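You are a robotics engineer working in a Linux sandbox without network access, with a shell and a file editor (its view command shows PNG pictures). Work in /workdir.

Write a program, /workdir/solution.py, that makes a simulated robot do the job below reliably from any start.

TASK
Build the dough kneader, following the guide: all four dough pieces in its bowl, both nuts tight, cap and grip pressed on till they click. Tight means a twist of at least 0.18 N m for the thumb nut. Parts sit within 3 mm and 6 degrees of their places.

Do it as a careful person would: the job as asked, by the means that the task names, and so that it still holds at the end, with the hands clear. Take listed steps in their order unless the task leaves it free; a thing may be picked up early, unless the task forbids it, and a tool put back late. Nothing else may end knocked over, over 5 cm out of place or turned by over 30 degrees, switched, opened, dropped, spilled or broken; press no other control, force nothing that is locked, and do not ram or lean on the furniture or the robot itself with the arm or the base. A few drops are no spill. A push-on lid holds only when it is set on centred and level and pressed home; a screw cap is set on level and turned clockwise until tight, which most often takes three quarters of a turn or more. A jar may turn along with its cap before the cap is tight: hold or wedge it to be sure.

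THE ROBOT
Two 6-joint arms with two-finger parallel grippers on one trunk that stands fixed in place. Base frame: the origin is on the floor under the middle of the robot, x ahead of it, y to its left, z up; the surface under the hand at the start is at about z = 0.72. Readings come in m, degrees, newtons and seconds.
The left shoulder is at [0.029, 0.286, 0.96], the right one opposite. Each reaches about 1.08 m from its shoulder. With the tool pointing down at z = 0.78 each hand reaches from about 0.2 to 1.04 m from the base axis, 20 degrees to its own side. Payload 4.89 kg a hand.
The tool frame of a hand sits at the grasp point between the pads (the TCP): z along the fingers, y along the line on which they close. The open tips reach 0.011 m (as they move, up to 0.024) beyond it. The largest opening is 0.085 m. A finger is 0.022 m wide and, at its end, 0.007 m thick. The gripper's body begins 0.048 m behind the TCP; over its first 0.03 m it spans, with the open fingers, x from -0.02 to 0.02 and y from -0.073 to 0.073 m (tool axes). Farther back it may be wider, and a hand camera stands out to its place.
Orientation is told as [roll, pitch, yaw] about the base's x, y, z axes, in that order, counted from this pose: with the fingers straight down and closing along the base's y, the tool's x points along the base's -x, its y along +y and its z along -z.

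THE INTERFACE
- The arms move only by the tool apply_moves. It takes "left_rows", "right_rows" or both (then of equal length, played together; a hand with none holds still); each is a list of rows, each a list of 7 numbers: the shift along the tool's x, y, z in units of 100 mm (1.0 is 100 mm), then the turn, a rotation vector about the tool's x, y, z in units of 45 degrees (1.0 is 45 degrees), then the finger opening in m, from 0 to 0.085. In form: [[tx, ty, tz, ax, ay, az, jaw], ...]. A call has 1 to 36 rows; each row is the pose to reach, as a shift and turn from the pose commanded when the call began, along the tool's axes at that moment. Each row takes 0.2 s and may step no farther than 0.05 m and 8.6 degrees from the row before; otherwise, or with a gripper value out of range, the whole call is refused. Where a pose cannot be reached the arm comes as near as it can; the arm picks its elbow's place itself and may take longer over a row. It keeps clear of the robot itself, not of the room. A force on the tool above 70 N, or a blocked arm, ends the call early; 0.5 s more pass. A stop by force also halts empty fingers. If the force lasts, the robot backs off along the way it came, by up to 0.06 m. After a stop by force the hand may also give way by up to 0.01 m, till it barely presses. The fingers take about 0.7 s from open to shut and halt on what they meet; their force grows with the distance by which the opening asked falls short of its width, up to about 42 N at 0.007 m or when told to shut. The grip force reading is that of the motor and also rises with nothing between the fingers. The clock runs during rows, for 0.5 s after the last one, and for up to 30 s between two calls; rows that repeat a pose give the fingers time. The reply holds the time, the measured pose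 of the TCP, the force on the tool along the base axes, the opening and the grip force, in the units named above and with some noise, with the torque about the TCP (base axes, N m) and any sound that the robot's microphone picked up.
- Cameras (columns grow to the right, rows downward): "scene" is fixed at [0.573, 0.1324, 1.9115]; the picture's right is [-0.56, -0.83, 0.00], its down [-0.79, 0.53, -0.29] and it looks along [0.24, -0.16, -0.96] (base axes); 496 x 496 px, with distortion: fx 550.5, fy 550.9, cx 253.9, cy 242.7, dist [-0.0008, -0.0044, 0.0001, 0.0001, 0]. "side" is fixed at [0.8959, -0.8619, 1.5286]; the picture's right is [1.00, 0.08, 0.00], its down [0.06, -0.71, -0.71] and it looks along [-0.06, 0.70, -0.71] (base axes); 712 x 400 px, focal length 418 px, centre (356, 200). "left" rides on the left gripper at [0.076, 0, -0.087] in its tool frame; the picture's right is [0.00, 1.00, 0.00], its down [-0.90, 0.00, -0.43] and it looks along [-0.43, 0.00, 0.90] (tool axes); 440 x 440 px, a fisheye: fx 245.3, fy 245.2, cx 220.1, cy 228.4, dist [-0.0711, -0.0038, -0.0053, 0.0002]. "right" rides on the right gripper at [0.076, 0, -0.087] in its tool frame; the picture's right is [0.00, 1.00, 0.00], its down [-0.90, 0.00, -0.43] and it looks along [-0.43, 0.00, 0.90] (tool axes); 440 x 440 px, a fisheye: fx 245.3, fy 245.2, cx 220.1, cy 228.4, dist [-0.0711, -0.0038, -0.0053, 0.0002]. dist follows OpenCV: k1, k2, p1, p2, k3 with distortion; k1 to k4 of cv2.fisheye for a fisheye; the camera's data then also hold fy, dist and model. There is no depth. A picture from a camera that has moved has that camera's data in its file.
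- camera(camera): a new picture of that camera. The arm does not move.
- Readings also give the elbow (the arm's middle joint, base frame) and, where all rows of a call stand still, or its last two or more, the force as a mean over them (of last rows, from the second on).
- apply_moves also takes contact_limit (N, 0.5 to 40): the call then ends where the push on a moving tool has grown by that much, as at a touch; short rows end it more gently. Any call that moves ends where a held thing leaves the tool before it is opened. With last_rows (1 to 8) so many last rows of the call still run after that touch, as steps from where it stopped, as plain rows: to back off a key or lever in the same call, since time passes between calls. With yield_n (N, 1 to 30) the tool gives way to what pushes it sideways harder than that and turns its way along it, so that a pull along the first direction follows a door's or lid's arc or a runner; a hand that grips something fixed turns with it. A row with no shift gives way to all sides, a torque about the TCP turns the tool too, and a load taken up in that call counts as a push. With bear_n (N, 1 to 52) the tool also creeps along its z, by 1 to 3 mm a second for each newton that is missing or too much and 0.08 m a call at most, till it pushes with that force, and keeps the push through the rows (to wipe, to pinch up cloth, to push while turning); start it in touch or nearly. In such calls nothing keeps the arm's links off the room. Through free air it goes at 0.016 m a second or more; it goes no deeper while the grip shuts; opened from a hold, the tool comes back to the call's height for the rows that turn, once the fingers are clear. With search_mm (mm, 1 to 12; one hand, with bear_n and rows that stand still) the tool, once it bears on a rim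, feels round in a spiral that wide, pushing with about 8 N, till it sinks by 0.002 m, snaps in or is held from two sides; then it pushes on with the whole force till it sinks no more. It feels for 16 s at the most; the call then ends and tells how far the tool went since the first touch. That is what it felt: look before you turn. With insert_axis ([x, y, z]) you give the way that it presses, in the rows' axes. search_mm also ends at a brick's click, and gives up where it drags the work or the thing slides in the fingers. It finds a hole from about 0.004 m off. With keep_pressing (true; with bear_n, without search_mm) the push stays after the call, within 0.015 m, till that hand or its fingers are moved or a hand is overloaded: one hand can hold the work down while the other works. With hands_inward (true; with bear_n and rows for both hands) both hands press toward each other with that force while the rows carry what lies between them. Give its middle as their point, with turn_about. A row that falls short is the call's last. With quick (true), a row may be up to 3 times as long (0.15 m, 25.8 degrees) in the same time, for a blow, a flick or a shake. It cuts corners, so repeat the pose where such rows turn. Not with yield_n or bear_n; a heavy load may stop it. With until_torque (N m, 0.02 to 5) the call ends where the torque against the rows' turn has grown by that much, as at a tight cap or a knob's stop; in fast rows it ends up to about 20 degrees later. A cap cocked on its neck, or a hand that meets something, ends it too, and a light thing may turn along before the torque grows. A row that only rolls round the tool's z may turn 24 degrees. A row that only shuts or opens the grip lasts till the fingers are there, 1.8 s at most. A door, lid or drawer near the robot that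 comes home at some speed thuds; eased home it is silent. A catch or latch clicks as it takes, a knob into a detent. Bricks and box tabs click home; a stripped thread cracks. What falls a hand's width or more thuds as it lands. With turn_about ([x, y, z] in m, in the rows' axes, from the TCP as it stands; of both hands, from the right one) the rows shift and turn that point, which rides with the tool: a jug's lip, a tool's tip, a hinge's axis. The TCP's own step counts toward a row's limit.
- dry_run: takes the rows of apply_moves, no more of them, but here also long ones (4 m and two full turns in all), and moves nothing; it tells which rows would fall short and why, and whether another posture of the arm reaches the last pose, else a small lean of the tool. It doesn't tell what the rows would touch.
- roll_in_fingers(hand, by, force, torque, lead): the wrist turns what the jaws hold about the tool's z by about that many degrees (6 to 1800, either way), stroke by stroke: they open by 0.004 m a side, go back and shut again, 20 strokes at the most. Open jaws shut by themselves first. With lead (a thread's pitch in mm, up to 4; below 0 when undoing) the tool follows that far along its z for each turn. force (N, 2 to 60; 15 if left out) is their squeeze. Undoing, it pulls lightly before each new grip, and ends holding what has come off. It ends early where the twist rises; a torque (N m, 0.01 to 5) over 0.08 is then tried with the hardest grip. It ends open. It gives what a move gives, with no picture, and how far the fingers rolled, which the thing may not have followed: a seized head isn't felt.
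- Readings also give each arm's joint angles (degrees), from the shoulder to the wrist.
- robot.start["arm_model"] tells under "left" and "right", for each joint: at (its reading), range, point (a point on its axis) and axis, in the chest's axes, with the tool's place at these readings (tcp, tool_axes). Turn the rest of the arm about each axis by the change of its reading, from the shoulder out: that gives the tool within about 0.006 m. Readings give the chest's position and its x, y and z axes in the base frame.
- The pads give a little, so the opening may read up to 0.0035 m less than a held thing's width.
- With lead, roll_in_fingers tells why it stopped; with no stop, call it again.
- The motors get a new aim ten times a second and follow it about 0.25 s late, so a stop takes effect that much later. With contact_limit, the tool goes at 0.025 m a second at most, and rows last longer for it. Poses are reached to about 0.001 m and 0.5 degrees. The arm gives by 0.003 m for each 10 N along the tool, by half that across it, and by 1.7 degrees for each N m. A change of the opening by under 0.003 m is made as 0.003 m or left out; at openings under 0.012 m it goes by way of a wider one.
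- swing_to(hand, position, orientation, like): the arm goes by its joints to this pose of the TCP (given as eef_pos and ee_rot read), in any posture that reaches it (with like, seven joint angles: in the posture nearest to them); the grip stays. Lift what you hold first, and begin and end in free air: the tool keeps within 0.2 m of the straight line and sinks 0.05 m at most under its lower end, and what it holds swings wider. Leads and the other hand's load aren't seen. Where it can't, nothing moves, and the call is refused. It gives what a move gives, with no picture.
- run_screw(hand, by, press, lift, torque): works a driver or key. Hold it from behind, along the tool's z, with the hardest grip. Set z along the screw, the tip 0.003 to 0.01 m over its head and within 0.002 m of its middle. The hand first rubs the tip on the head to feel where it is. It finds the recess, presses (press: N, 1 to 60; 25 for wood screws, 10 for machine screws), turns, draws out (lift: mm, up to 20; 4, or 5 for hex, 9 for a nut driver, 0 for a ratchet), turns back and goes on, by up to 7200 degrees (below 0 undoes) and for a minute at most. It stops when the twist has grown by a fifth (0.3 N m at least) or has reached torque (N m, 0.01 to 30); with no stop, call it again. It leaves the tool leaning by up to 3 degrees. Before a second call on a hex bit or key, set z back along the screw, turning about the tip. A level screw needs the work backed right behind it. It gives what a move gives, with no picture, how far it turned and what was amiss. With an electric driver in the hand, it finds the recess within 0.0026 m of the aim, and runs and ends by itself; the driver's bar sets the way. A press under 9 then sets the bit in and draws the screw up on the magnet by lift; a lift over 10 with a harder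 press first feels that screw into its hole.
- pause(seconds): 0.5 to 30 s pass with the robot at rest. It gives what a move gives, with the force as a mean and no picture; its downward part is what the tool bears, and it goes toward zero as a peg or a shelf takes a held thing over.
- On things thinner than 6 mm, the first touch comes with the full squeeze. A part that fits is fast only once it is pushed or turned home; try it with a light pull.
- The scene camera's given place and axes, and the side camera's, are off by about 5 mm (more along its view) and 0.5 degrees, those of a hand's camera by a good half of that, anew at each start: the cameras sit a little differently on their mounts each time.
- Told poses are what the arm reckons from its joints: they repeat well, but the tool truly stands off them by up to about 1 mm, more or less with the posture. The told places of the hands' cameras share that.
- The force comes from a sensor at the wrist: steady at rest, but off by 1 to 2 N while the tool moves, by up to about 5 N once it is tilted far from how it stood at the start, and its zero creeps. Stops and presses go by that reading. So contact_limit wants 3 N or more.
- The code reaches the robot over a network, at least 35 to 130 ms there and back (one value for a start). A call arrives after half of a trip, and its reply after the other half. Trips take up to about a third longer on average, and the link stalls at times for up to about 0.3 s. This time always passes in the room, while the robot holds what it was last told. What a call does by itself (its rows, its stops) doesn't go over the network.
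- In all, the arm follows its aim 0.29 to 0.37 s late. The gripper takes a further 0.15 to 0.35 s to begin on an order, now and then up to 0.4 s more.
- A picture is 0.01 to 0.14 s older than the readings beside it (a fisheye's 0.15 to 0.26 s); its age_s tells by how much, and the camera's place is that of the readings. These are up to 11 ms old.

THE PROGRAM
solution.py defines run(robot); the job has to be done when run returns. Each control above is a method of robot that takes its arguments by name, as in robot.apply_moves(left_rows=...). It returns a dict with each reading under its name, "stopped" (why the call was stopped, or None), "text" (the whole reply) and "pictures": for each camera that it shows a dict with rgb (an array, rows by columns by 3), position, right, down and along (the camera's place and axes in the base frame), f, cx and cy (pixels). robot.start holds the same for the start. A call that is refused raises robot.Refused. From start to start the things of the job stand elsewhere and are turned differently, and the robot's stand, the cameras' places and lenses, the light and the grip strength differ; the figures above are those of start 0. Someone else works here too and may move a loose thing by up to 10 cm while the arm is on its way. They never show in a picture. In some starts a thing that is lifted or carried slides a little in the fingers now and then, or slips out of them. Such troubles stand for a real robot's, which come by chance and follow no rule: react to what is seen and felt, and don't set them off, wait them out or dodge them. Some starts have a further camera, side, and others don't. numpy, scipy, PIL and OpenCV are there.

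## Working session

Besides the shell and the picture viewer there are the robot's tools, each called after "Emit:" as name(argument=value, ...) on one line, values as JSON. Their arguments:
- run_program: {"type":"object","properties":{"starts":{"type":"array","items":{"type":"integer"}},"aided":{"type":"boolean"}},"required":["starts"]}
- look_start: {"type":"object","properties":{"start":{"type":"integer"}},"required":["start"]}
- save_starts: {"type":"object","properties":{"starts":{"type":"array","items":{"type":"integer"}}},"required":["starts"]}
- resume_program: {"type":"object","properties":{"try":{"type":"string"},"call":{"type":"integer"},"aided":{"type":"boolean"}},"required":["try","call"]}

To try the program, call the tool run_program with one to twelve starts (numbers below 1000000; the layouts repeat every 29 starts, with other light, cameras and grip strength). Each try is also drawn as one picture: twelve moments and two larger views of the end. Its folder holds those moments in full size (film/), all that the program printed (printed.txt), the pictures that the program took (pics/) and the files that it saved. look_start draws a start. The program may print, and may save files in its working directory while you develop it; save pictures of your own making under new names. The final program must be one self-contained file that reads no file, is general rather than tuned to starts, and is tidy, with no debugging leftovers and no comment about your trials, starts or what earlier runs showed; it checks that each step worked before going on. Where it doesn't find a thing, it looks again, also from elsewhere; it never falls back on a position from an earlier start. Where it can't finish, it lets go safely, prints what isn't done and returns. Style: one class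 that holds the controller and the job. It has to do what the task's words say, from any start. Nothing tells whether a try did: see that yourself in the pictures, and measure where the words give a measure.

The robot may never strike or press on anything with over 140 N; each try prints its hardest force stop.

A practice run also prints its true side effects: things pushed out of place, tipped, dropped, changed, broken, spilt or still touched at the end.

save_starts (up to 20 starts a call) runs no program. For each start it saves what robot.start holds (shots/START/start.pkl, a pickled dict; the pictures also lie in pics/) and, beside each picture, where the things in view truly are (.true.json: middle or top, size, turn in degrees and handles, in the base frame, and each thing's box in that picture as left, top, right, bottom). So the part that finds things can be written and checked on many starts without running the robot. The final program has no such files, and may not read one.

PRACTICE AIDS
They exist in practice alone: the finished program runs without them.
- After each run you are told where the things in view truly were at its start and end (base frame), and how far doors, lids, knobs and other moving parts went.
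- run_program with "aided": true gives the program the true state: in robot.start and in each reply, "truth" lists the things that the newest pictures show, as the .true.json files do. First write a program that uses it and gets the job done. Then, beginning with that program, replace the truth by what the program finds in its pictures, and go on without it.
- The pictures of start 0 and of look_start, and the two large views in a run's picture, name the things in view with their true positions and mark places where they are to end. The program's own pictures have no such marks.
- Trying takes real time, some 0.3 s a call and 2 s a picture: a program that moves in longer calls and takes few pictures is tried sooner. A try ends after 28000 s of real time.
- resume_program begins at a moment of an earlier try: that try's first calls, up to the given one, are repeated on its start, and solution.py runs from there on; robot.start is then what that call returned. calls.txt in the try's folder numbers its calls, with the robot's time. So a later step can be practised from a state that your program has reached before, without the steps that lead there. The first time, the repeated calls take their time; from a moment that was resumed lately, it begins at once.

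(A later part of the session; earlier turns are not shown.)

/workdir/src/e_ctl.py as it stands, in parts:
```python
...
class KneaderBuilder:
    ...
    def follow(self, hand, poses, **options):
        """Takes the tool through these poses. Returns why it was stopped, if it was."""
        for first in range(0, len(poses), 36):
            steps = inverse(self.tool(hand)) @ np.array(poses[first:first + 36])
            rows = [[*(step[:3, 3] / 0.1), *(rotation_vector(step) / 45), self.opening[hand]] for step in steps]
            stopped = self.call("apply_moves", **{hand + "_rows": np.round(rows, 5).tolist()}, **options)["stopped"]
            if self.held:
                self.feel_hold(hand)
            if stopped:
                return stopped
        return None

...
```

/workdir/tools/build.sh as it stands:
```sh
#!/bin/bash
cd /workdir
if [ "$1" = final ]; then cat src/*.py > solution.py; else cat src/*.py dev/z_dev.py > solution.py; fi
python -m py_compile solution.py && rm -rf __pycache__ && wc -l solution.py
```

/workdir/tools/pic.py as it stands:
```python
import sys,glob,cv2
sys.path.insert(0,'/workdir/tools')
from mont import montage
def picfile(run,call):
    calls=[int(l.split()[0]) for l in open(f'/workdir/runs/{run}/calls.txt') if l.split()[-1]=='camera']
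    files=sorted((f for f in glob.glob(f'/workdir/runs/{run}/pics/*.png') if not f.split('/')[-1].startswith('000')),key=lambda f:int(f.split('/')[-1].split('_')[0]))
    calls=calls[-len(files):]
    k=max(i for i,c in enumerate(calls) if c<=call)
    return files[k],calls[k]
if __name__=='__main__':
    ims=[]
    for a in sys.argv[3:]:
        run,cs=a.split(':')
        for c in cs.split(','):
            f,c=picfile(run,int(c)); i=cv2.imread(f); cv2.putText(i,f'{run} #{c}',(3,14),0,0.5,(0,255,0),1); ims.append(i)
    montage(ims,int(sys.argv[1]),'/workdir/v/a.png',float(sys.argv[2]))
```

Emit:
run_program(starts=[300,301,302,303,304,305,306,307,308,309], aided=false)

```text
start 300: the program ran to its end; ended at 1593 s after 589 calls; force stops 0; side effects: none; picture: runs/040_start300/film.png
truly, at the start (base frame, m): kneader base middle [0.546, -0.546, 0.798], turned -135.0 degrees; kneader bowl middle [0.769, -0.408, 0.769], turned -135.0 degrees; dough paddle middle [0.454, -0.772, 0.797], turned -135.0 degrees; dough piece middle [0.606, -0.158, 0.736], turned 151.0 degrees; dough piece middle [0.676, -0.264, 0.745], turned -92.0 degrees; dough piece middle [0.552, -0.22, 0.736], turned -48.0 degrees; dough piece middle [0.532, -0.308, 0.74], turned 83.0 degrees; cross bar middle [0.341, -0.751, 0.735], turned -135.0 degrees; brass bush middle [0.235, -0.653, 0.739], turned -72.0 degrees; crank arm middle [0.35, -0.491, 0.744], turned 66.0 degrees; thumb nut middle [0.387, -0.878, 0.738], turned -35.0 degrees; thumb nut middle [0.332, -0.954, 0.738], turned -55.0 degrees; red cap middle [0.154, -0.752, 0.736], turned -94.0 degrees; wooden grip middle [0.876, -0.298, 0.741], turned -132.0 degrees; orange t-shirt middle [0.14, -0.982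, 0.752], its own corners (two of the hem, then the upper outer ends) [[0.08, -0.929, 0.721], [0.137, -0.974, 0.721], [0.105, -1.086, 0.721], [0.155, -0.889, 0.721]], the middle of its top edge [0.183, -1.057, 0.725], 21% lying open
truly, at the end (base frame, m): kneader base middle [0.546, -0.546, 0.798], turned -135.0 degrees; kneader bowl middle [0.545, -0.545, 0.789], turned -150.0 degrees; dough paddle middle [0.546, -0.546, 0.821], turned -135.0 degrees; dough piece middle [0.546, -0.503, 0.769], turned 47.0 degrees; dough piece middle [0.549, -0.585, 0.769], turned 139.0 degrees; dough piece middle [0.506, -0.548, 0.769], turned -60.0 degrees; dough piece middle [0.586, -0.552, 0.769], turned 96.0 degrees; cross bar middle [0.546, -0.546, 0.849], turned 45.0 degrees; brass bush middle [0.546, -0.546, 0.854], turned -45.0 degrees; crank arm middle [0.524, -0.568, 0.883], turned -135.0 degrees; thumb nut middle [0.621, -0.471, 0.864], turned 10.0 degrees; thumb nut middle [0.471, -0.621, 0.864], turned -32.0 degrees; red cap middle [0.545, -0.546, 0.889], turned 20.0 degrees; wooden grip middle [0.502, -0.59, 0.901], turned 123.0 degrees; grey work board middle [0.546, -0.546, 0.724], turned -135.0 degrees; kneader guide middle [0.732, -0.732, 0.853], turned -135.0 degrees
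The kneader is built.

start 301: the program ran to its end; ended at 1877 s after 670 calls; force stops 0; side effects: none; picture: runs/040_start301/film.png
truly, at the start (base frame, m): kneader base middle [0.822, -0.05, 0.798], turned -90.0 degrees; kneader bowl middle [0.882, 0.205, 0.769], turned -90.0 degrees; dough paddle middle [0.917, -0.275, 0.797], turned -90.0 degrees; dough piece middle [0.675, 0.366, 0.745], turned 36.0 degrees; dough piece middle [0.596, 0.296, 0.735], turned 61.0 degrees; dough piece middle [0.668, 0.155, 0.745], turned -151.0 degrees; dough piece middle [0.699, -0.061, 0.745], turned 45.0 degrees; cross bar middle [0.822, -0.34, 0.735], turned -90.0 degrees; brass bush middle [0.735, -0.504, 0.734], turned -159.0 degrees; crank arm middle [0.658, -0.203, 0.747], turned -30.0 degrees; thumb nut middle [0.969, -0.393, 0.738], turned 80.0 degrees; thumb nut middle [0.917, -0.45, 0.738], turned -90.0 degrees; red cap middle [0.685, -0.413, 0.736], turned 103.0 degrees; wooden grip middle [0.765, 0.449, 0.732], turned 113.0 degrees
truly, at the end (base frame, m): kneader base middle [0.818, -0.073, 0.798], turned -88.0 degrees; kneader bowl middle [0.817, -0.072, 0.789], turned -61.0 degrees; dough paddle middle [0.818, -0.074, 0.821], turned -89.0 degrees; dough piece middle [0.846, -0.1, 0.769], turned -42.0 degrees; dough piece middle [0.787, -0.102, 0.768], turned 96.0 degrees; dough piece middle [0.792, -0.044, 0.769], turned 167.0 degrees; dough piece middle [0.846, -0.047, 0.769], turned 76.0 degrees; cross bar middle [0.818, -0.073, 0.849], turned 91.0 degrees; brass bush middle [0.818, -0.074, 0.854], turned -50.0 degrees; crank arm middle [0.819, -0.105, 0.883], turned -88.0 degrees; thumb nut middle [0.821, -0.179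, 0.864], turned 70.0 degrees; thumb nut middle [0.815, 0.033, 0.864], turned -77.0 degrees; red cap middle [0.818, -0.075, 0.889], turned -163.0 degrees; wooden grip middle [0.821, -0.136, 0.901], turned 28.0 degrees; napkin middle [0.611, 0.539, 0.72], its own corners [[0.478, 0.675, 0.721], [0.474, 0.415, 0.721], [0.737, 0.408, 0.721], [0.741, 0.668, 0.722]], 100% lying open; kitchen scale tare button middle [0.225, -0.639, 0.779], slid to -0.0 (shut 0.0, open 0.002)
truly, parts that move: kitchen scale tare button slides from 0 (shut) to 2 (open) mm: -0 at the start, -0 to -0 on the way, -0 at the end
The kneader is built.

start 302: the program ran to its end; ended at 2096 s after 803 calls; force stops 0; side effects: none; picture: runs/040_start302/film.png
truly, at the start (base frame, m): kneader base middle [0.755, -0.153, 0.798], turned -91.0 degrees; kneader bowl middle [0.825, 0.13, 0.769], turned -94.0 degrees; dough paddle middle [0.867, -0.375, 0.797], turned -90.0 degrees; dough piece middle [0.595, 0.185, 0.74], turned 113.0 degrees; dough piece middle [0.622, 0.258, 0.745], turned 118.0 degrees; dough piece middle [0.617, 0.076, 0.745], turned -48.0 degrees; dough piece middle [0.592, -0.106, 0.74], turned -134.0 degrees; cross bar middle [0.772, -0.44, 0.735], turned -90.0 degrees; brass bush middle [0.526, -0.463, 0.73], turned -178.0 degrees; crank arm middle [0.579, -0.198, 0.743], turned -127.0 degrees; thumb nut middle [0.912, -0.469, 0.738], turned 48.0 degrees; thumb nut middle [0.933, -0.414, 0.738], turned -111.0 degrees; red cap middle [0.644, -0.572, 0.736], turned -112.0 degrees; wooden grip middle [0.849, 0.261, 0.741], turned -129.0 degrees
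truly, at the end (base frame, m): kneader base middle [0.755, -0.153, 0.798], turned -91.0 degrees; kneader bowl middle [0.756, -0.153, 0.789], turned -124.0 degrees; dough paddle middle [0.756, -0.154, 0.821], turned -92.0 degrees; dough piece middle [0.735, -0.126, 0.769], turned 88.0 degrees; dough piece middle [0.783, -0.132, 0.769], turned -179.0 degrees; dough piece middle [0.78, -0.184, 0.768], turned -166.0 degrees; dough piece middle [0.733, -0.177, 0.769], turned -114.0 degrees; cross bar middle [0.756, -0.154, 0.849], turned 89.0 degrees; brass bush middle [0.757, -0.154, 0.854], turned -131.0 degrees; crank arm middle [0.756, -0.185, 0.883], turned -91.0 degrees; thumb nut middle [0.757, -0.047, 0.864], turned -82.0 degrees; thumb nut middle [0.752, -0.259, 0.864], turned -109.0 degrees; red cap middle [0.757, -0.155, 0.889], turned -66.0 degrees; wooden grip middle [0.755, -0.216, 0.901], turned 93.0 degrees; napkin middle [0.561, 0.439, 0.72], its own corners [[0.428, 0.575, 0.721], [0.424, 0.315, 0.721], [0.687, 0.308, 0.721], [0.691, 0.568, 0.722]], 100% lying open; kitchen scale tare button middle [0.175, -0.739, 0.779], slid to -0.0 (shut 0.0, open 0.002)
truly, parts that move: kitchen scale tare button slides from 0 (shut) to 2 (open) mm: -0 at the start, -0 to -0 on the way, -0 at the end
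The kneader is built.

start 303: the program ran to its end; ended at 2490 s after 907 calls; force stops 0; side effects: none; picture: runs/040_start303/film.png
truly, at the start (base frame, m): kneader base middle [0.846, -0.068, 0.798], turned 1.0 degrees; kneader bowl middle [0.932, 0.155, 0.769], turned -90.0 degrees; dough paddle middle [0.967, -0.325, 0.797], turned -90.0 degrees; dough piece middle [0.801, 0.191, 0.745], turned 109.0 degrees; dough piece middle [0.677, 0.199, 0.736], turned -166.0 degrees; dough piece middle [0.781, 0.108, 0.745], turned -125.0 degrees; dough piece middle [0.713, 0.067, 0.745], turned -52.0 degrees; cross bar middle [0.872, -0.39, 0.735], turned -90.0 degrees; brass bush middle [0.726, -0.399, 0.739], turned -136.0 degrees; crank arm middle [0.74, -0.187, 0.747], turned 177.0 degrees; thumb nut middle [0.979, -0.506, 0.738], turned -77.0 degrees; thumb nut middle [1.014, -0.45, 0.738], turned -50.0 degrees; red cap middle [0.632, -0.468, 0.727], turned 86.0 degrees; wooden grip middle [0.956, 0.333, 0.741], turned 15.0 degrees
truly, at the end (base frame, m): kneader base middle [0.749, -0.071, 0.797], turned 0.0 degrees; kneader bowl middle [0.749, -0.07, 0.788], turned -119.0 degrees; dough paddle middle [0.749, -0.07, 0.82], turned -3.0 degrees; dough piece middle [0.713, -0.091, 0.767], turned 150.0 degrees; dough piece middle [0.776, -0.097, 0.768], turned 149.0 degrees; dough piece middle [0.777, -0.046, 0.768], turned -124.0 degrees; dough piece middle [0.719, -0.042, 0.767], turned -64.0 degrees; cross bar middle [0.748, -0.071, 0.848], turned 0.0 degrees; brass bush middle [0.749, -0.07, 0.853], turned -106.0 degrees; crank arm middle [0.779, -0.072, 0.882], turned -3.0 degrees; thumb nut middle [0.854, -0.07, 0.864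], turned -63.0 degrees; thumb nut middle [0.642, -0.071, 0.861], turned -155.0 degrees; red cap middle [0.749, -0.07, 0.887], turned 118.0 degrees; wooden grip middle [0.81, -0.074, 0.9], turned 169.0 degrees; kitchen scale tare button middle [0.275, -0.689, 0.779], slid to -0.0 (shut 0.0, open 0.002); napkin middle [0.662, 0.488, 0.72], its own corners [[0.528, 0.625, 0.721], [0.524, 0.364, 0.721], [0.787, 0.357, 0.721], [0.791, 0.617, 0.722]], 100% lying open
truly, parts that move: kitchen scale tare button slides from 0 (shut) to 2 (open) mm: -0 at the start, -0 to -0 on the way, -0 at the end
The kneader is built.

start 304: the program ran to its end; ended at 1920 s after 730 calls; force stops 0; side effects: none; picture: runs/040_start304/film.png
truly, at the start (base frame, m): kneader base middle [0.723, -0.185, 0.794], turned -5.0 degrees; kneader bowl middle [0.982, 0.105, 0.769], turned -90.0 degrees; dough paddle middle [1.017, -0.375, 0.797], turned -90.0 degrees; dough piece middle [0.661, 0.17, 0.736], turned -129.0 degrees; dough piece middle [0.797, 0.178, 0.745], turned 60.0 degrees; dough piece middle [0.822, 0.096, 0.745], turned 50.0 degrees; dough piece middle [0.811, -0.016, 0.745], turned 17.0 degrees; cross bar middle [0.914, -0.474, 0.735], turned 101.0 degrees; brass bush middle [0.738, -0.534, 0.734], turned -26.0 degrees; crank arm middle [0.763, -0.335, 0.747], turned -45.0 degrees; thumb nut middle [1.08, -0.533, 0.738], turned -42.0 degrees; thumb nut middle [1.075, -0.471, 0.738], turned -152.0 degrees; red cap middle [0.773, -0.626, 0.727], turned 143.0 degrees; wooden grip middle [0.933, 0.345, 0.732], turned -54.0 degrees
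truly, at the end (base frame, m): kneader base middle [0.722, -0.185, 0.794], turned -5.0 degrees; kneader bowl middle [0.722, -0.184, 0.785], turned -152.0 degrees; dough paddle middle [0.721, -0.184, 0.817], turned -6.0 degrees; dough piece middle [0.746, -0.21, 0.766], turned 164.0 degrees; dough piece middle [0.697, -0.151, 0.764], turned 12.0 degrees; dough piece middle [0.748, -0.162, 0.767], turned 126.0 degrees; dough piece middle [0.693, -0.213, 0.764], turned 45.0 degrees; cross bar middle [0.719, -0.184, 0.845], turned 176.0 degrees; brass bush middle [0.719, -0.184, 0.851], turned 71.0 degrees; crank arm middle [0.749, -0.188, 0.881], turned -5.0 degrees; thumb nut middle [0.613, -0.176, 0.856], turned -38.0 degrees; thumb nut middle [0.824, -0.193, 0.865], turned -134.0 degrees; red cap middle [0.719, -0.185, 0.885], turned 85.0 degrees; wooden grip middle [0.779, -0.191, 0.9], turned -92.0 degrees; kitchen scale tare button middle [0.325, -0.739, 0.779], slid to -0.0 (shut 0.0, open 0.002); napkin middle [0.711, 0.439, 0.72], its own corners [[0.578, 0.575, 0.721], [0.574, 0.315, 0.721], [0.837, 0.308, 0.721], [0.841, 0.568, 0.722]], 100% lying open
truly, parts that move: kitchen scale tare button slides from 0 (shut) to 2 (open) mm: -0 at the start, -0 to -0 on the way, -0 at the end
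The kneader is built.

start 305: the program ran to its end; ended at 1377 s after 483 calls; force stops 0; side effects: none; picture: runs/040_start305/film.png
truly, at the start (base frame, m): kneader base middle [0.718, -0.134, 0.797], turned -176.0 degrees; kneader bowl middle [0.882, 0.155, 0.769], turned -90.0 degrees; dough paddle middle [0.917, -0.325, 0.797], turned -90.0 degrees; dough piece middle [0.755, 0.265, 0.745], turned 132.0 degrees; dough piece middle [0.62, 0.235, 0.737], turned -45.0 degrees; dough piece middle [0.755, 0.147, 0.745], turned -103.0 degrees; dough piece middle [0.675, 0.071, 0.745], turned -169.0 degrees; cross bar middle [0.838, -0.382, 0.735], turned -91.0 degrees; brass bush middle [0.687, -0.424, 0.739], turned 95.0 degrees; crank arm middle [0.684, -0.303, 0.747], turned 73.0 degrees; thumb nut middle [0.995, -0.514, 0.733], turned -175.0 degrees; thumb nut middle [0.933, -0.516, 0.738], turned -14.0 degrees; red cap middle [0.684, -0.589, 0.727], turned -54.0 degrees; wooden grip middle [0.68, 0.331, 0.741], turned 171.0 degrees
truly, at the end (base frame, m): kneader base middle [0.735, -0.136, 0.797], turned -180.0 degrees; kneader bowl middle [0.734, -0.136, 0.788], turned -123.0 degrees; dough paddle middle [0.734, -0.136, 0.82], turned 0.0 degrees; dough piece middle [0.704, -0.107, 0.768], turned 90.0 degrees; dough piece middle [0.722, -0.179, 0.769], turned 94.0 degrees; dough piece middle [0.758, -0.164, 0.768], turned -131.0 degrees; dough piece middle [0.76, -0.108, 0.768], turned -106.0 degrees; cross bar middle [0.735, -0.136, 0.848], turned 1.0 degrees; brass bush middle [0.687, -0.424, 0.739], turned 95.0 degrees; crank arm middle [0.684, -0.303, 0.747], turned 73.0 degrees; thumb nut middle [0.84, -0.135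, 0.864], turned -168.0 degrees; thumb nut middle [0.628, -0.137, 0.862], turned 9.0 degrees; red cap middle [0.684, -0.589, 0.727], turned -54.0 degrees; wooden grip middle [0.68, 0.331, 0.741], turned 171.0 degrees; napkin middle [0.611, 0.489, 0.72], its own corners [[0.478, 0.625, 0.721], [0.474, 0.365, 0.721], [0.737, 0.358, 0.721], [0.741, 0.618, 0.722]], 100% lying open; kitchen scale tare button middle [0.225, -0.689, 0.779], slid to -0.0 (shut 0.0, open 0.002)
truly, parts that move: kitchen scale tare button slides from 0 (shut) to 2 (open) mm: -0 at the start, -0 to -0 on the way, -0 at the end
Not done: nut, bush, crank, cap, grip (something is in the hand's way).

start 306: the program ran to its end; ended at 1612 s after 598 calls; force stops 0; side effects: none; picture: runs/040_start306/film.png
truly, at the start (base frame, m): kneader base middle [0.732, -0.066, 0.795], turned 0.0 degrees; kneader bowl middle [0.982, 0.205, 0.769], turned -90.0 degrees; dough paddle middle [1.017, -0.275, 0.797], turned -90.0 degrees; dough piece middle [0.85, 0.367, 0.745], turned 175.0 degrees; dough piece middle [0.832, 0.22, 0.745], turned -136.0 degrees; dough piece middle [0.745, 0.186, 0.74], turned 16.0 degrees; dough piece middle [0.899, 0.051, 0.745], turned -101.0 degrees; cross bar middle [0.922, -0.34, 0.735], turned -90.0 degrees; brass bush middle [0.702, -0.411, 0.73], turned -108.0 degrees; crank arm middle [0.78, -0.239, 0.747], turned 138.0 degrees; thumb nut middle [1.064, -0.346, 0.738], turned 71.0 degrees; thumb nut middle [1.037, -0.399, 0.738], turned -156.0 degrees; red cap middle [0.82, -0.401, 0.736], turned 80.0 degrees; wooden grip middle [0.974, 0.388, 0.741], turned 176.0 degrees
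truly, at the end (base frame, m): kneader base middle [0.73, -0.066, 0.795], turned 0.0 degrees; kneader bowl middle [0.731, -0.066, 0.786], turned -151.0 degrees; dough paddle middle [0.729, -0.066, 0.818], turned 0.0 degrees; dough piece middle [0.76, -0.043, 0.767], turned -144.0 degrees; dough piece middle [0.7, -0.04, 0.764], turned 150.0 degrees; dough piece middle [0.704, -0.097, 0.764], turned -99.0 degrees; dough piece middle [0.755, -0.092, 0.767], turned -117.0 degrees; cross bar middle [0.727, -0.067, 0.846], turned 1.0 degrees; brass bush middle [0.727, -0.066, 0.851], turned -80.0 degrees; crank arm middle [0.756, -0.066, 0.881], turned -1.0 degrees; thumb nut middle [0.833, -0.066, 0.866], turned 72.0 degrees; thumb nut middle [0.621, -0.067, 0.855], turned -150.0 degrees; red cap middle [0.726, -0.066, 0.885], turned 111.0 degrees; wooden grip middle [0.787, -0.066, 0.901], turned 78.0 degrees; kitchen scale tare button middle [0.325, -0.639, 0.779], slid to -0.0 (shut 0.0, open 0.002); kitchen scale middle [0.38, -0.725, 0.769], turned 180.0 degrees
truly, parts that move: kitchen scale tare button slides from 0 (shut) to 2 (open) mm: -0 at the start, -0 to -0 on the way, -0 at the end
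The kneader is built.

start 307: the program ran to its end; ended at 1610 s after 595 calls; force stops 0; side effects: none; picture: runs/040_start307/film.png
truly, at the start (base frame, m): kneader base middle [0.745, -0.061, 0.795], turned 3.0 degrees; kneader bowl middle [0.968, 0.239, 0.769], turned 81.0 degrees; dough paddle middle [1.017, -0.275, 0.797], turned -90.0 degrees; dough piece middle [0.795, 0.276, 0.745], turned 63.0 degrees; dough piece middle [0.709, 0.274, 0.736], turned -65.0 degrees; dough piece middle [0.822, 0.196, 0.745], turned 50.0 degrees; dough piece middle [0.83, 0.108, 0.745], turned -96.0 degrees; cross bar middle [0.922, -0.34, 0.735], turned -90.0 degrees; brass bush middle [0.758, -0.538, 0.73], turned -148.0 degrees; crank arm middle [0.745, -0.203, 0.745], turned 46.0 degrees; thumb nut middle [1.049, -0.462, 0.738], turned 161.0 degrees; thumb nut middle [1.066, -0.411, 0.738], turned 32.0 degrees; red cap middle [0.765, -0.449, 0.736], turned -82.0 degrees; wooden grip middle [0.773, 0.377, 0.741], turned -16.0 degrees
truly, at the end (base frame, m): kneader base middle [0.744, -0.062, 0.795], turned 3.0 degrees; kneader bowl middle [0.743, -0.061, 0.786], turned 6.0 degrees; dough paddle middle [0.743, -0.062, 0.819], turned 3.0 degrees; dough piece middle [0.711, -0.086, 0.765], turned -16.0 degrees; dough piece middle [0.715, -0.035, 0.765], turned -142.0 degrees; dough piece middle [0.766, -0.035, 0.767], turned 81.0 degrees; dough piece middle [0.77, -0.088, 0.768], turned -121.0 degrees; cross bar middle [0.741, -0.062, 0.846], turned 3.0 degrees; brass bush middle [0.742, -0.062, 0.852], turned -54.0 degrees; crank arm middle [0.771, -0.061, 0.882], turned 2.0 degrees; thumb nut middle [0.634, -0.067, 0.856],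 turned -178.0 degrees; thumb nut middle [0.846, -0.056, 0.867], turned 30.0 degrees; red cap middle [0.741, -0.062, 0.886], turned -80.0 degrees; wooden grip middle [0.801, -0.06, 0.901], turned -2.0 degrees; kitchen scale tare button middle [0.325, -0.639, 0.779], slid to -0.0 (shut 0.0, open 0.002); kitchen scale middle [0.38, -0.725, 0.769], turned 180.0 degrees
truly, parts that move: kitchen scale tare button slides from 0 (shut) to 2 (open) mm: -0 at the start, -0 to -0 on the way, -0 at the end
The kneader is built.

start 308: the program ran to its end; ended at 1593 s after 605 calls; force stops 0; side effects: none; picture: runs/040_start308/film.png
truly, at the start (base frame, m): kneader base middle [0.756, -0.138, 0.797], turned -17.0 degrees; kneader bowl middle [0.932, 0.155, 0.769], turned -90.0 degrees; dough paddle middle [0.967, -0.325, 0.797], turned -90.0 degrees; dough piece middle [0.693, 0.318, 0.74], turned 169.0 degrees; dough piece middle [0.714, 0.219, 0.745], turned -4.0 degrees; dough piece middle [0.772, 0.146, 0.745], turned 50.0 degrees; dough piece middle [0.729, 0.01, 0.745], turned 102.0 degrees; cross bar middle [0.88, -0.405, 0.735], turned -86.0 degrees; brass bush middle [0.645, -0.456, 0.73], turned -130.0 degrees; crank arm middle [0.697, -0.294, 0.745], turned -172.0 degrees; thumb nut middle [0.972, -0.422, 0.738], turned 138.0 degrees; thumb nut middle [1.031, -0.442, 0.738], turned -171.0 degrees; red cap middle [0.753, -0.518, 0.736], turned 104.0 degrees; wooden grip middle [0.749, 0.353, 0.732], turned 98.0 degrees
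truly, at the end (base frame, m): kneader base middle [0.756, -0.138, 0.797], turned -17.0 degrees; kneader bowl middle [0.755, -0.138, 0.788], turned -118.0 degrees; dough paddle middle [0.756, -0.138, 0.82], turned -17.0 degrees; dough piece middle [0.729, -0.159, 0.767], turned -170.0 degrees; dough piece middle [0.737, -0.109, 0.767], turned -76.0 degrees; dough piece middle [0.784, -0.119, 0.768], turned 97.0 degrees; dough piece middle [0.777, -0.172, 0.768], turned 39.0 degrees; cross bar middle [0.755, -0.138, 0.848], turned -17.0 degrees; brass bush middle [0.756, -0.138, 0.853], turned -102.0 degrees; crank arm middle [0.785, -0.147, 0.882], turned -17.0 degrees; thumb nut middle [0.653, -0.108, 0.861], turned 143.0 degrees; thumb nut middle [0.856, -0.168, 0.864], turned -167.0 degrees; red cap middle [0.756, -0.138, 0.888], turned 130.0 degrees; wooden grip middle [0.815, -0.156, 0.9], turned 163.0 degrees; kitchen scale tare button middle [0.275, -0.689, 0.779], slid to -0.0 (shut 0.0, open 0.002); napkin middle [0.661, 0.489, 0.72], its own corners [[0.528, 0.625, 0.721], [0.524, 0.365, 0.721], [0.787, 0.358, 0.721], [0.791, 0.618, 0.722]], 100% lying open
truly, parts that move: kitchen scale tare button slides from 0 (shut) to 2 (open) mm: -0 at the start, -0 to -0 on the way, -0 at the end
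The kneader is built.

start 309: the program ran to its end; ended at 1558 s after 541 calls; force stops 0; side effects: none; picture: runs/040_start309/film.png
truly, at the start (base frame, m): kneader base middle [0.785, -0.052, 0.798], turned -28.0 degrees; kneader bowl middle [0.882, 0.205, 0.769], turned -90.0 degrees; dough paddle middle [0.917, -0.275, 0.797], turned -90.0 degrees; dough piece middle [0.664, 0.297, 0.745], turned 101.0 degrees; dough piece middle [0.583, 0.227, 0.736], turned -67.0 degrees; dough piece middle [0.749, 0.163, 0.745], turned 7.0 degrees; dough piece middle [0.644, 0.113, 0.74], turned 11.0 degrees; cross bar middle [0.822, -0.34, 0.735], turned -90.0 degrees; brass bush middle [0.601, -0.355, 0.73], turned 149.0 degrees; crank arm middle [0.724, -0.243, 0.747], turned 55.0 degrees; thumb nut middle [0.969, -0.302, 0.738], turned -25.0 degrees; thumb nut middle [0.967, -0.459, 0.738], turned -20.0 degrees; red cap middle [0.58, -0.503, 0.727], turned -42.0 degrees; wooden grip middle [0.844, 0.318, 0.741], turned -6.0 degrees
truly, at the end (base frame, m): kneader base middle [0.785, -0.052, 0.798], turned -28.0 degrees; kneader bowl middle [0.785, -0.052, 0.789], turned -103.0 degrees; dough paddle middle [0.786, -0.053, 0.821], turned -29.0 degrees; dough piece middle [0.768, -0.015, 0.769], turned 31.0 degrees; dough piece middle [0.746, -0.065, 0.769], turned -37.0 degrees; dough piece middle [0.797, -0.092, 0.769], turned -51.0 degrees; dough piece middle [0.823, -0.036, 0.769], turned 36.0 degrees; cross bar middle [0.785, -0.053, 0.849], turned -27.0 degrees; brass bush middle [0.786, -0.053, 0.854], turned -154.0 degrees; crank arm middle [0.813, -0.068, 0.883], turned -29.0 degrees; thumb nut middle [0.691, -0.003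, 0.864], turned -15.0 degrees; thumb nut middle [0.879, -0.102, 0.864], turned -2.0 degrees; red cap middle [0.787, -0.054, 0.889], turned -11.0 degrees; wooden grip middle [0.84, -0.083, 0.901], turned -10.0 degrees; napkin middle [0.612, 0.538, 0.72], its own corners [[0.478, 0.675, 0.721], [0.474, 0.415, 0.721], [0.737, 0.407, 0.721], [0.741, 0.667, 0.722]], 100% lying open; kitchen scale tare button middle [0.225, -0.639, 0.779], slid to -0.0 (shut 0.0, open 0.002)
truly, parts that move: kitchen scale tare button slides from 0 (shut) to 2 (open) mm: -0 at the start, -0 to -0 on the way, -0 at the end
The kneader is built.
```

View /workdir/runs/040_start305/film.png

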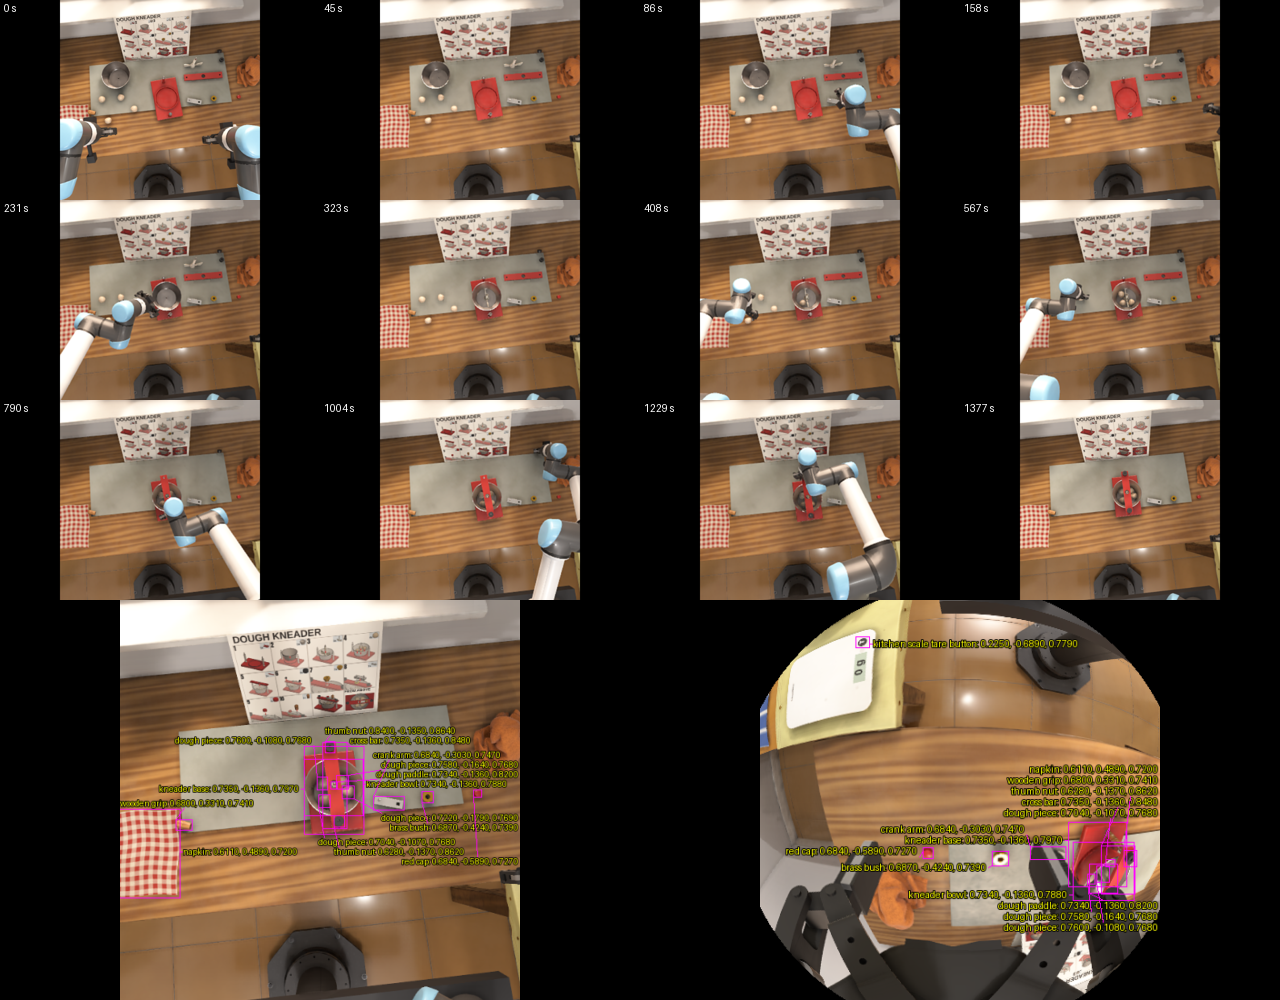

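```bash
cd /workdir; ls runs/040_start305 | head -20; cat tools/endt.py; head -5 runs/040_start305/calls.txt; sed -n 300,490p runs/040_start305/calls.txt | cut -c1-60 | awk '{printf "%s:%s:%s ", $1,$2,$NF} END{print ""}' | sed 's/apply_moves/m/g; s/camera/C/g'
```

```text
calls.txt
film
film.png
pics
printed.txt
solution.py
"""endt.py RUN...: the last truth of each part in the base's frame (aided runs)."""
import sys,pickle,numpy as np
for r in sys.argv[1:]:
    f=open(f'/workdir/runs/{r}/views.pkl','rb'); V=[]
    while True:
        try: V.append(pickle.load(f))
        except EOFError: break
    v=V[-1]; B=[p for k,p,*_ in v['things'] if k=='base'][0]
    T=[t for t in v['truth'] or []]
    b=[t for t in T if t['name']=='kneader base'][0]
    print(r,'base tilt',b['tilt'],'seen z axis',B[:3,2].round(3))
    for t in T:
        if t['name'] in('kneader bowl','dough paddle','cross bar','brass bush','crank arm','thumb nut','red cap','wooden grip'):
            print('  ',t['name'],((np.array(t['centre'])-b['centre'])@B[:3,:3]*1000).round(1),'tilt',t['tilt'])
1 2.7 s apply_moves
2 7.5 s apply_moves
3 7.6 s camera
4 12.4 s apply_moves
5 15.0 s apply_moves
300:670.1:C 301:673.7:m 302:673.8:C 303:683.7:m 304:683.8:C 305:687.6:m 306:687.8:C 307:692.0:m 308:692.1:C 309:695.8:m 310:695.9:C 311:697.8:m 312:699.6:m 313:701.2:m 314:703.1:m 315:704.9:m 316:709.7:m 317:711.2:m 318:711.4:C 319:712.6:m 320:714.4:m 321:722.4:m 322:724.3:m 323:725.9:m 324:729.9:m 325:730.0:C 326:734.2:m 327:734.3:C 328:738.1:m 329:738.2:C 330:742.6:m 331:742.7:C 332:746.5:m 333:746.6:C 334:750.6:m 335:750.8:C 336:756.5:m 337:756.6:C 338:758.6:m 339:760.8:m 340:762.2:m 341:764.1:m 342:765.9:m 343:769.9:m 344:770.0:C 345:771.3:m 346:773.0:m 347:775.0:m 348:790.1:m 349:843.7:roll_in_fingers 350:898.1:roll_in_fingers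 351:952.6:roll_in_fingers 352:967.3:roll_in_fingers 353:968.9:m 354:970.6:m 355:974.2:m 356:974.3:C 357:978.1:m 358:978.2:C 359:981.8:m 360:982.0:C 361:987.0:m 362:987.1:C 363:991.1:m 364:991.2:C 365:995.1:m 366:995.2:C 367:998.3:m 368:998.4:C 369:1000.4:m 370:1002.7:m 371:1004.1:m 372:1006.0:m 373:1007.8:m 374:1012.0:m 375:1012.1:C 376:1013.3:m 377:1015.5:m 378:1017.2:m 379:1019.2:m 380:1021.0:m 381:1025.2:m 382:1025.3:C 383:1029.1:m 384:1029.2:C 385:1032.8:m 386:1033.1:C 387:1039.3:m 388:1039.5:C 389:1041.2:m 390:1043.6:m 391:1045.0:m 392:1046.9:m 393:1048.7:m 394:1053.5:m 395:1056.0:m 396:1056.1:C 397:1057.3:m 398:1059.5:m 399:1061.3:m 400:1063.5:m 401:1065.2:m 402:1070.5:m 403:1070.6:C 404:1074.4:m 405:1074.5:C 406:1078.3:m 407:1078.4:C 408:1083.3:m 409:1083.4:C 410:1085.4:m 411:1087.6:m 412:1088.9:m 413:1091.1:m 414:1092.9:m 415:1096.7:m 416:1096.8:C 417:1098.0:m 418:1100.1:m 419:1101.8:m 420:1118.8:m 421:1173.0:roll_in_fingers 422:1229.1:roll_in_fingers 423:1285.0:roll_in_fingers 424:1298.2:roll_in_fingers 425:1299.8:m 426:1301.5:m 427:1305.1:m 428:1305.2:C 429:1309.0:m 430:1309.2:C 431:1313.2:m 432:1313.3:C 433:1316.1:m 434:1316.2:C 435:1320.0:m 436:1320.1:C 437:1323.9:m 438:1324.0:C 439:1327.6:m 440:1327.7:C 441:1329.5:m 442:1331.6:m 443:1333.2:m 444:1335.2:m 445:1336.9:m 446:1338.9:m 447:1339.0:C 448:1340.5:m 449:1340.6:C 450:1341.9:m 451:1343.3:m 452:1343.4:C 453:1344.7:m 454:1346.1:m 455:1346.2:C 456:1347.5:m 457:1348.8:m 458:1349.0:C 459:1350.3:m 460:1351.7:m 461:1351.8:C 462:1353.1:m 463:1354.4:m 464:1354.5:C 465:1355.8:m 466:1357.1:m 467:1357.2:C 468:1358.5:m 469:1359.9:m 470:1360.0:C 471:1361.2:m 472:1362.6:m 473:1362.7:C 474:1363.9:m 475:1365.3:m 476:1365.4:C 477:1366.6:m 478:1368.0:m 479:1368.1:C 480:1369.4:m 481:1370.4:m 482:1372.8:m 483:1377.4:m 
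```

```bash
cd /workdir && cp solution.py /tmp/final_040.py && tools/build.sh && cat tools/lg.sh tools/sum.sh tools/mk.py; OMP_NUM_THREADS=1 python tools/pic.py 4 0.8 040_start305:403,409,416,428,430,432,440,447
```

```text
2230 solution.py
#!/bin/bash
# lg.sh run from to  : compact log
sed -e 's/contact_limit/cl/' -e 's/stopped in row \([0-9]*\) ([a-z]* hand): the force on the tool changed.*/touch r\1/' -e 's/; the commanded pose.*one//' -e 's/follow_assembly/fa/' -e 's/right/R/g' -e 's/left/L/g' -e 's/ T \[[^]]*\]//' /workdir/runs/$1/log.txt | cut -c1-210 | awk -v a="$2" -v b="$3" 'BEGIN{on=(a=="")} a!="" && $0 ~ a {on=1} on && b!="" && $0 ~ b && seen {exit} on{print; seen=1}'
#!/bin/bash
for r in "$@"; do echo "-- $r"; /workdir/tools/lg.sh $r "" "" | grep -E "SETBACK|heard|Trace|Error|END|passed its limit|False [0-9]|in_place \w+ False" | sed -e 's/\[.*heard/ heard/' | grep -v "heard: snap" | cut -c1-130 | uniq -c | cut -c6- | head -14; done
"""mk.py RUN CALL [extra.py]: solution.py that resumes from the state saved at that call."""
import sys,pickle,base64,glob
run,call=sys.argv[1],int(sys.argv[2])
f=open(f'/workdir/runs/{run}/states.pkl','rb'); S=None
while True:
    try: s=pickle.load(f)
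    except EOFError: break
    if s[0]['n']==call: S=s
assert S
src=''.join(open(p).read() for p in sorted(glob.glob('/workdir/src/*.py')))+open('/workdir/dev/z_dev.py').read()
src=src.replace('RESUME = None','RESUME = '+repr(base64.b64encode(pickle.dumps(S)).decode()))
for e in sys.argv[3:]: src+='\n\n'+open(e).read()
open('/workdir/solution.py','w').write(src); compile(src,'s','exec'); print('ok')
```

Emit:
run_program(starts=[305], aided=true)

```text
start 305: the program ran to its end; ended at 1809 s after 649 calls; force stops 0; side effects: none; picture: runs/041_start305/film.png
truly, at the start (base frame, m): kneader base middle [0.718, -0.134, 0.797], turned -176.0 degrees; kneader bowl middle [0.882, 0.155, 0.769], turned -90.0 degrees; dough paddle middle [0.917, -0.325, 0.797], turned -90.0 degrees; dough piece middle [0.755, 0.265, 0.745], turned 132.0 degrees; dough piece middle [0.62, 0.235, 0.737], turned -45.0 degrees; dough piece middle [0.755, 0.147, 0.745], turned -103.0 degrees; dough piece middle [0.675, 0.071, 0.745], turned -169.0 degrees; cross bar middle [0.838, -0.382, 0.735], turned -91.0 degrees; brass bush middle [0.687, -0.424, 0.739], turned 95.0 degrees; crank arm middle [0.684, -0.303, 0.747], turned 73.0 degrees; thumb nut middle [0.995, -0.514, 0.733], turned -175.0 degrees; thumb nut middle [0.933, -0.516, 0.738], turned -14.0 degrees; red cap middle [0.684, -0.589, 0.727], turned -54.0 degrees; wooden grip middle [0.68, 0.331, 0.741], turned 171.0 degrees
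truly, at the end (base frame, m): kneader base middle [0.717, -0.134, 0.797], turned -176.0 degrees; kneader bowl middle [0.717, -0.133, 0.788], turned -118.0 degrees; dough paddle middle [0.718, -0.134, 0.82], turned 4.0 degrees; dough piece middle [0.744, -0.162, 0.768], turned 97.0 degrees; dough piece middle [0.737, -0.109, 0.769], turned 14.0 degrees; dough piece middle [0.692, -0.162, 0.767], turned -43.0 degrees; dough piece middle [0.684, -0.112, 0.767], turned 175.0 degrees; cross bar middle [0.716, -0.134, 0.848], turned 4.0 degrees; brass bush middle [0.717, -0.134, 0.853], turned 128.0 degrees; crank arm middle [0.748, -0.132, 0.882], turned 3.0 degrees; thumb nut middle [0.822, -0.127, 0.864], turned -162.0 degrees; thumb nut middle [0.611, -0.142, 0.861], turned 12.0 degrees; red cap middle [0.718, -0.134, 0.888], turned 52.0 degrees; wooden grip middle [0.778, -0.131, 0.9], turned 172.0 degrees; napkin middle [0.611, 0.489, 0.72], its own corners [[0.478, 0.625, 0.721], [0.474, 0.365, 0.721], [0.737, 0.358, 0.721], [0.741, 0.618, 0.722]], 100% lying open; kitchen scale tare button middle [0.225, -0.689, 0.779], slid to -0.0 (shut 0.0, open 0.002)
truly, parts that move: kitchen scale tare button slides from 0 (shut) to 2 (open) mm: -0 at the start, -0 to -0 on the way, -0 at the end
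The kneader is built.
```

View /workdir/v/a.png

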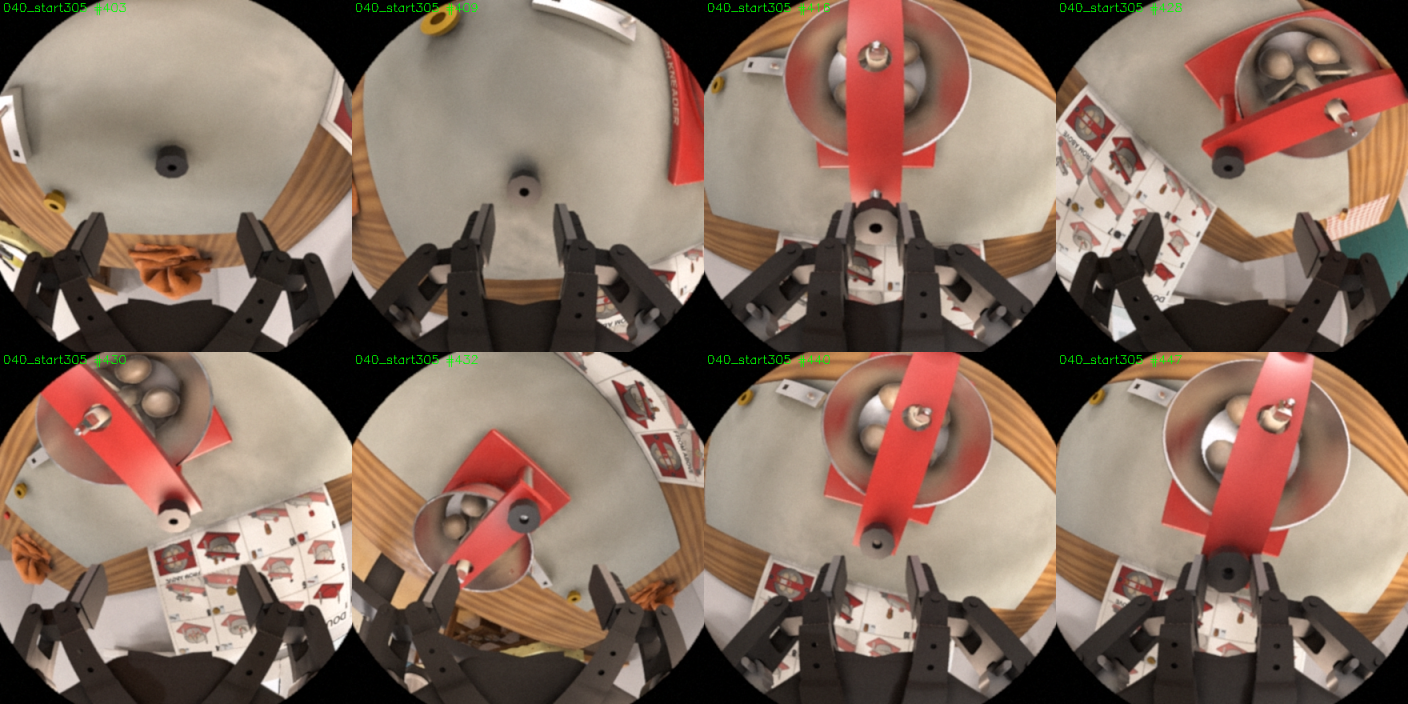

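```bash
cd /workdir && tools/lg.sh 041_start305 "" "" | grep -E "^==|inspect|in_place|SETBACK" | sed -n '/advance nut/,/advance bush/p' | cut -c1-170; ls runs/040_start305/pics | tail -3; cat runs/040_start305/pics/428_*.json; cat /tmp/tr.py | head
```

```text
== advance nut call 365 t 840 cpu 107 pics 119
  inspect R nut  True 0.61 at [932.9 -515.2 737.7] lean 0.0 yaw 0 | minus truth [-0.1 0.8 -0.3] tilt 0 yaw -14.0
== advance nut call 390 t 1062 cpu 110 pics 124
  inspect R nut placed True 0.64 at [610.6 -142.2 861.1] lean 1.3 yaw 27 | minus truth [-0.4 -0.2 0.1] tilt 1 yaw 12.0
  in_place nut True [0.4 0.1 0.8]  fast True
== advance nut call 396 t 1074 cpu 111 pics 127
  inspect R nut  True 0.47 at [995.6 -512.5 732.6] lean 44.5 yaw 91 | minus truth [-0.4 1.5 -0.4] tilt 44 yaw -174.0
== advance nut call 416 t 1114 cpu 112 pics 132
  inspect R nut  True 0.55 at [840.0 -359.7 742.3] lean 89.8 yaw 30 | minus truth [0.0 0.3 0.3] tilt 90 yaw -150.0
== advance nut call 437 t 1159 cpu 114 pics 137
  inspect R nut  True 0.64 at [841.7 -358.2 738.0] lean 0.0 yaw -1 | minus truth [-0.3 0.8 -0.0] tilt 0 yaw -157.0
== advance nut call 461 t 1376 cpu 116 pics 142
  inspect R nut placed True 0.63 at [821.5 -126.2 863.6] lean 1.7 yaw -6 | minus truth [-0.5 0.8 -0.4] tilt 1 yaw -162.0
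  in_place nut True [ 0.5 -0.4  1.1]  fast True
== advance bush call 467 t 1387 cpu 117 pics 145
530_right.png
534_right.json
534_right.png
import pickle,sys
def views(run):
    f=open(f'/workdir/runs/{run}/views.pkl','rb'); out=[]
    while True:
        try: out.append(pickle.load(f))
        except EOFError: return out
if __name__=='__main__':
  for run in sys.argv[2:]:
    print(run); last=None
    for v in views(run):cat: 'runs/040_start305/pics/428_*.json': No such file or directory
```

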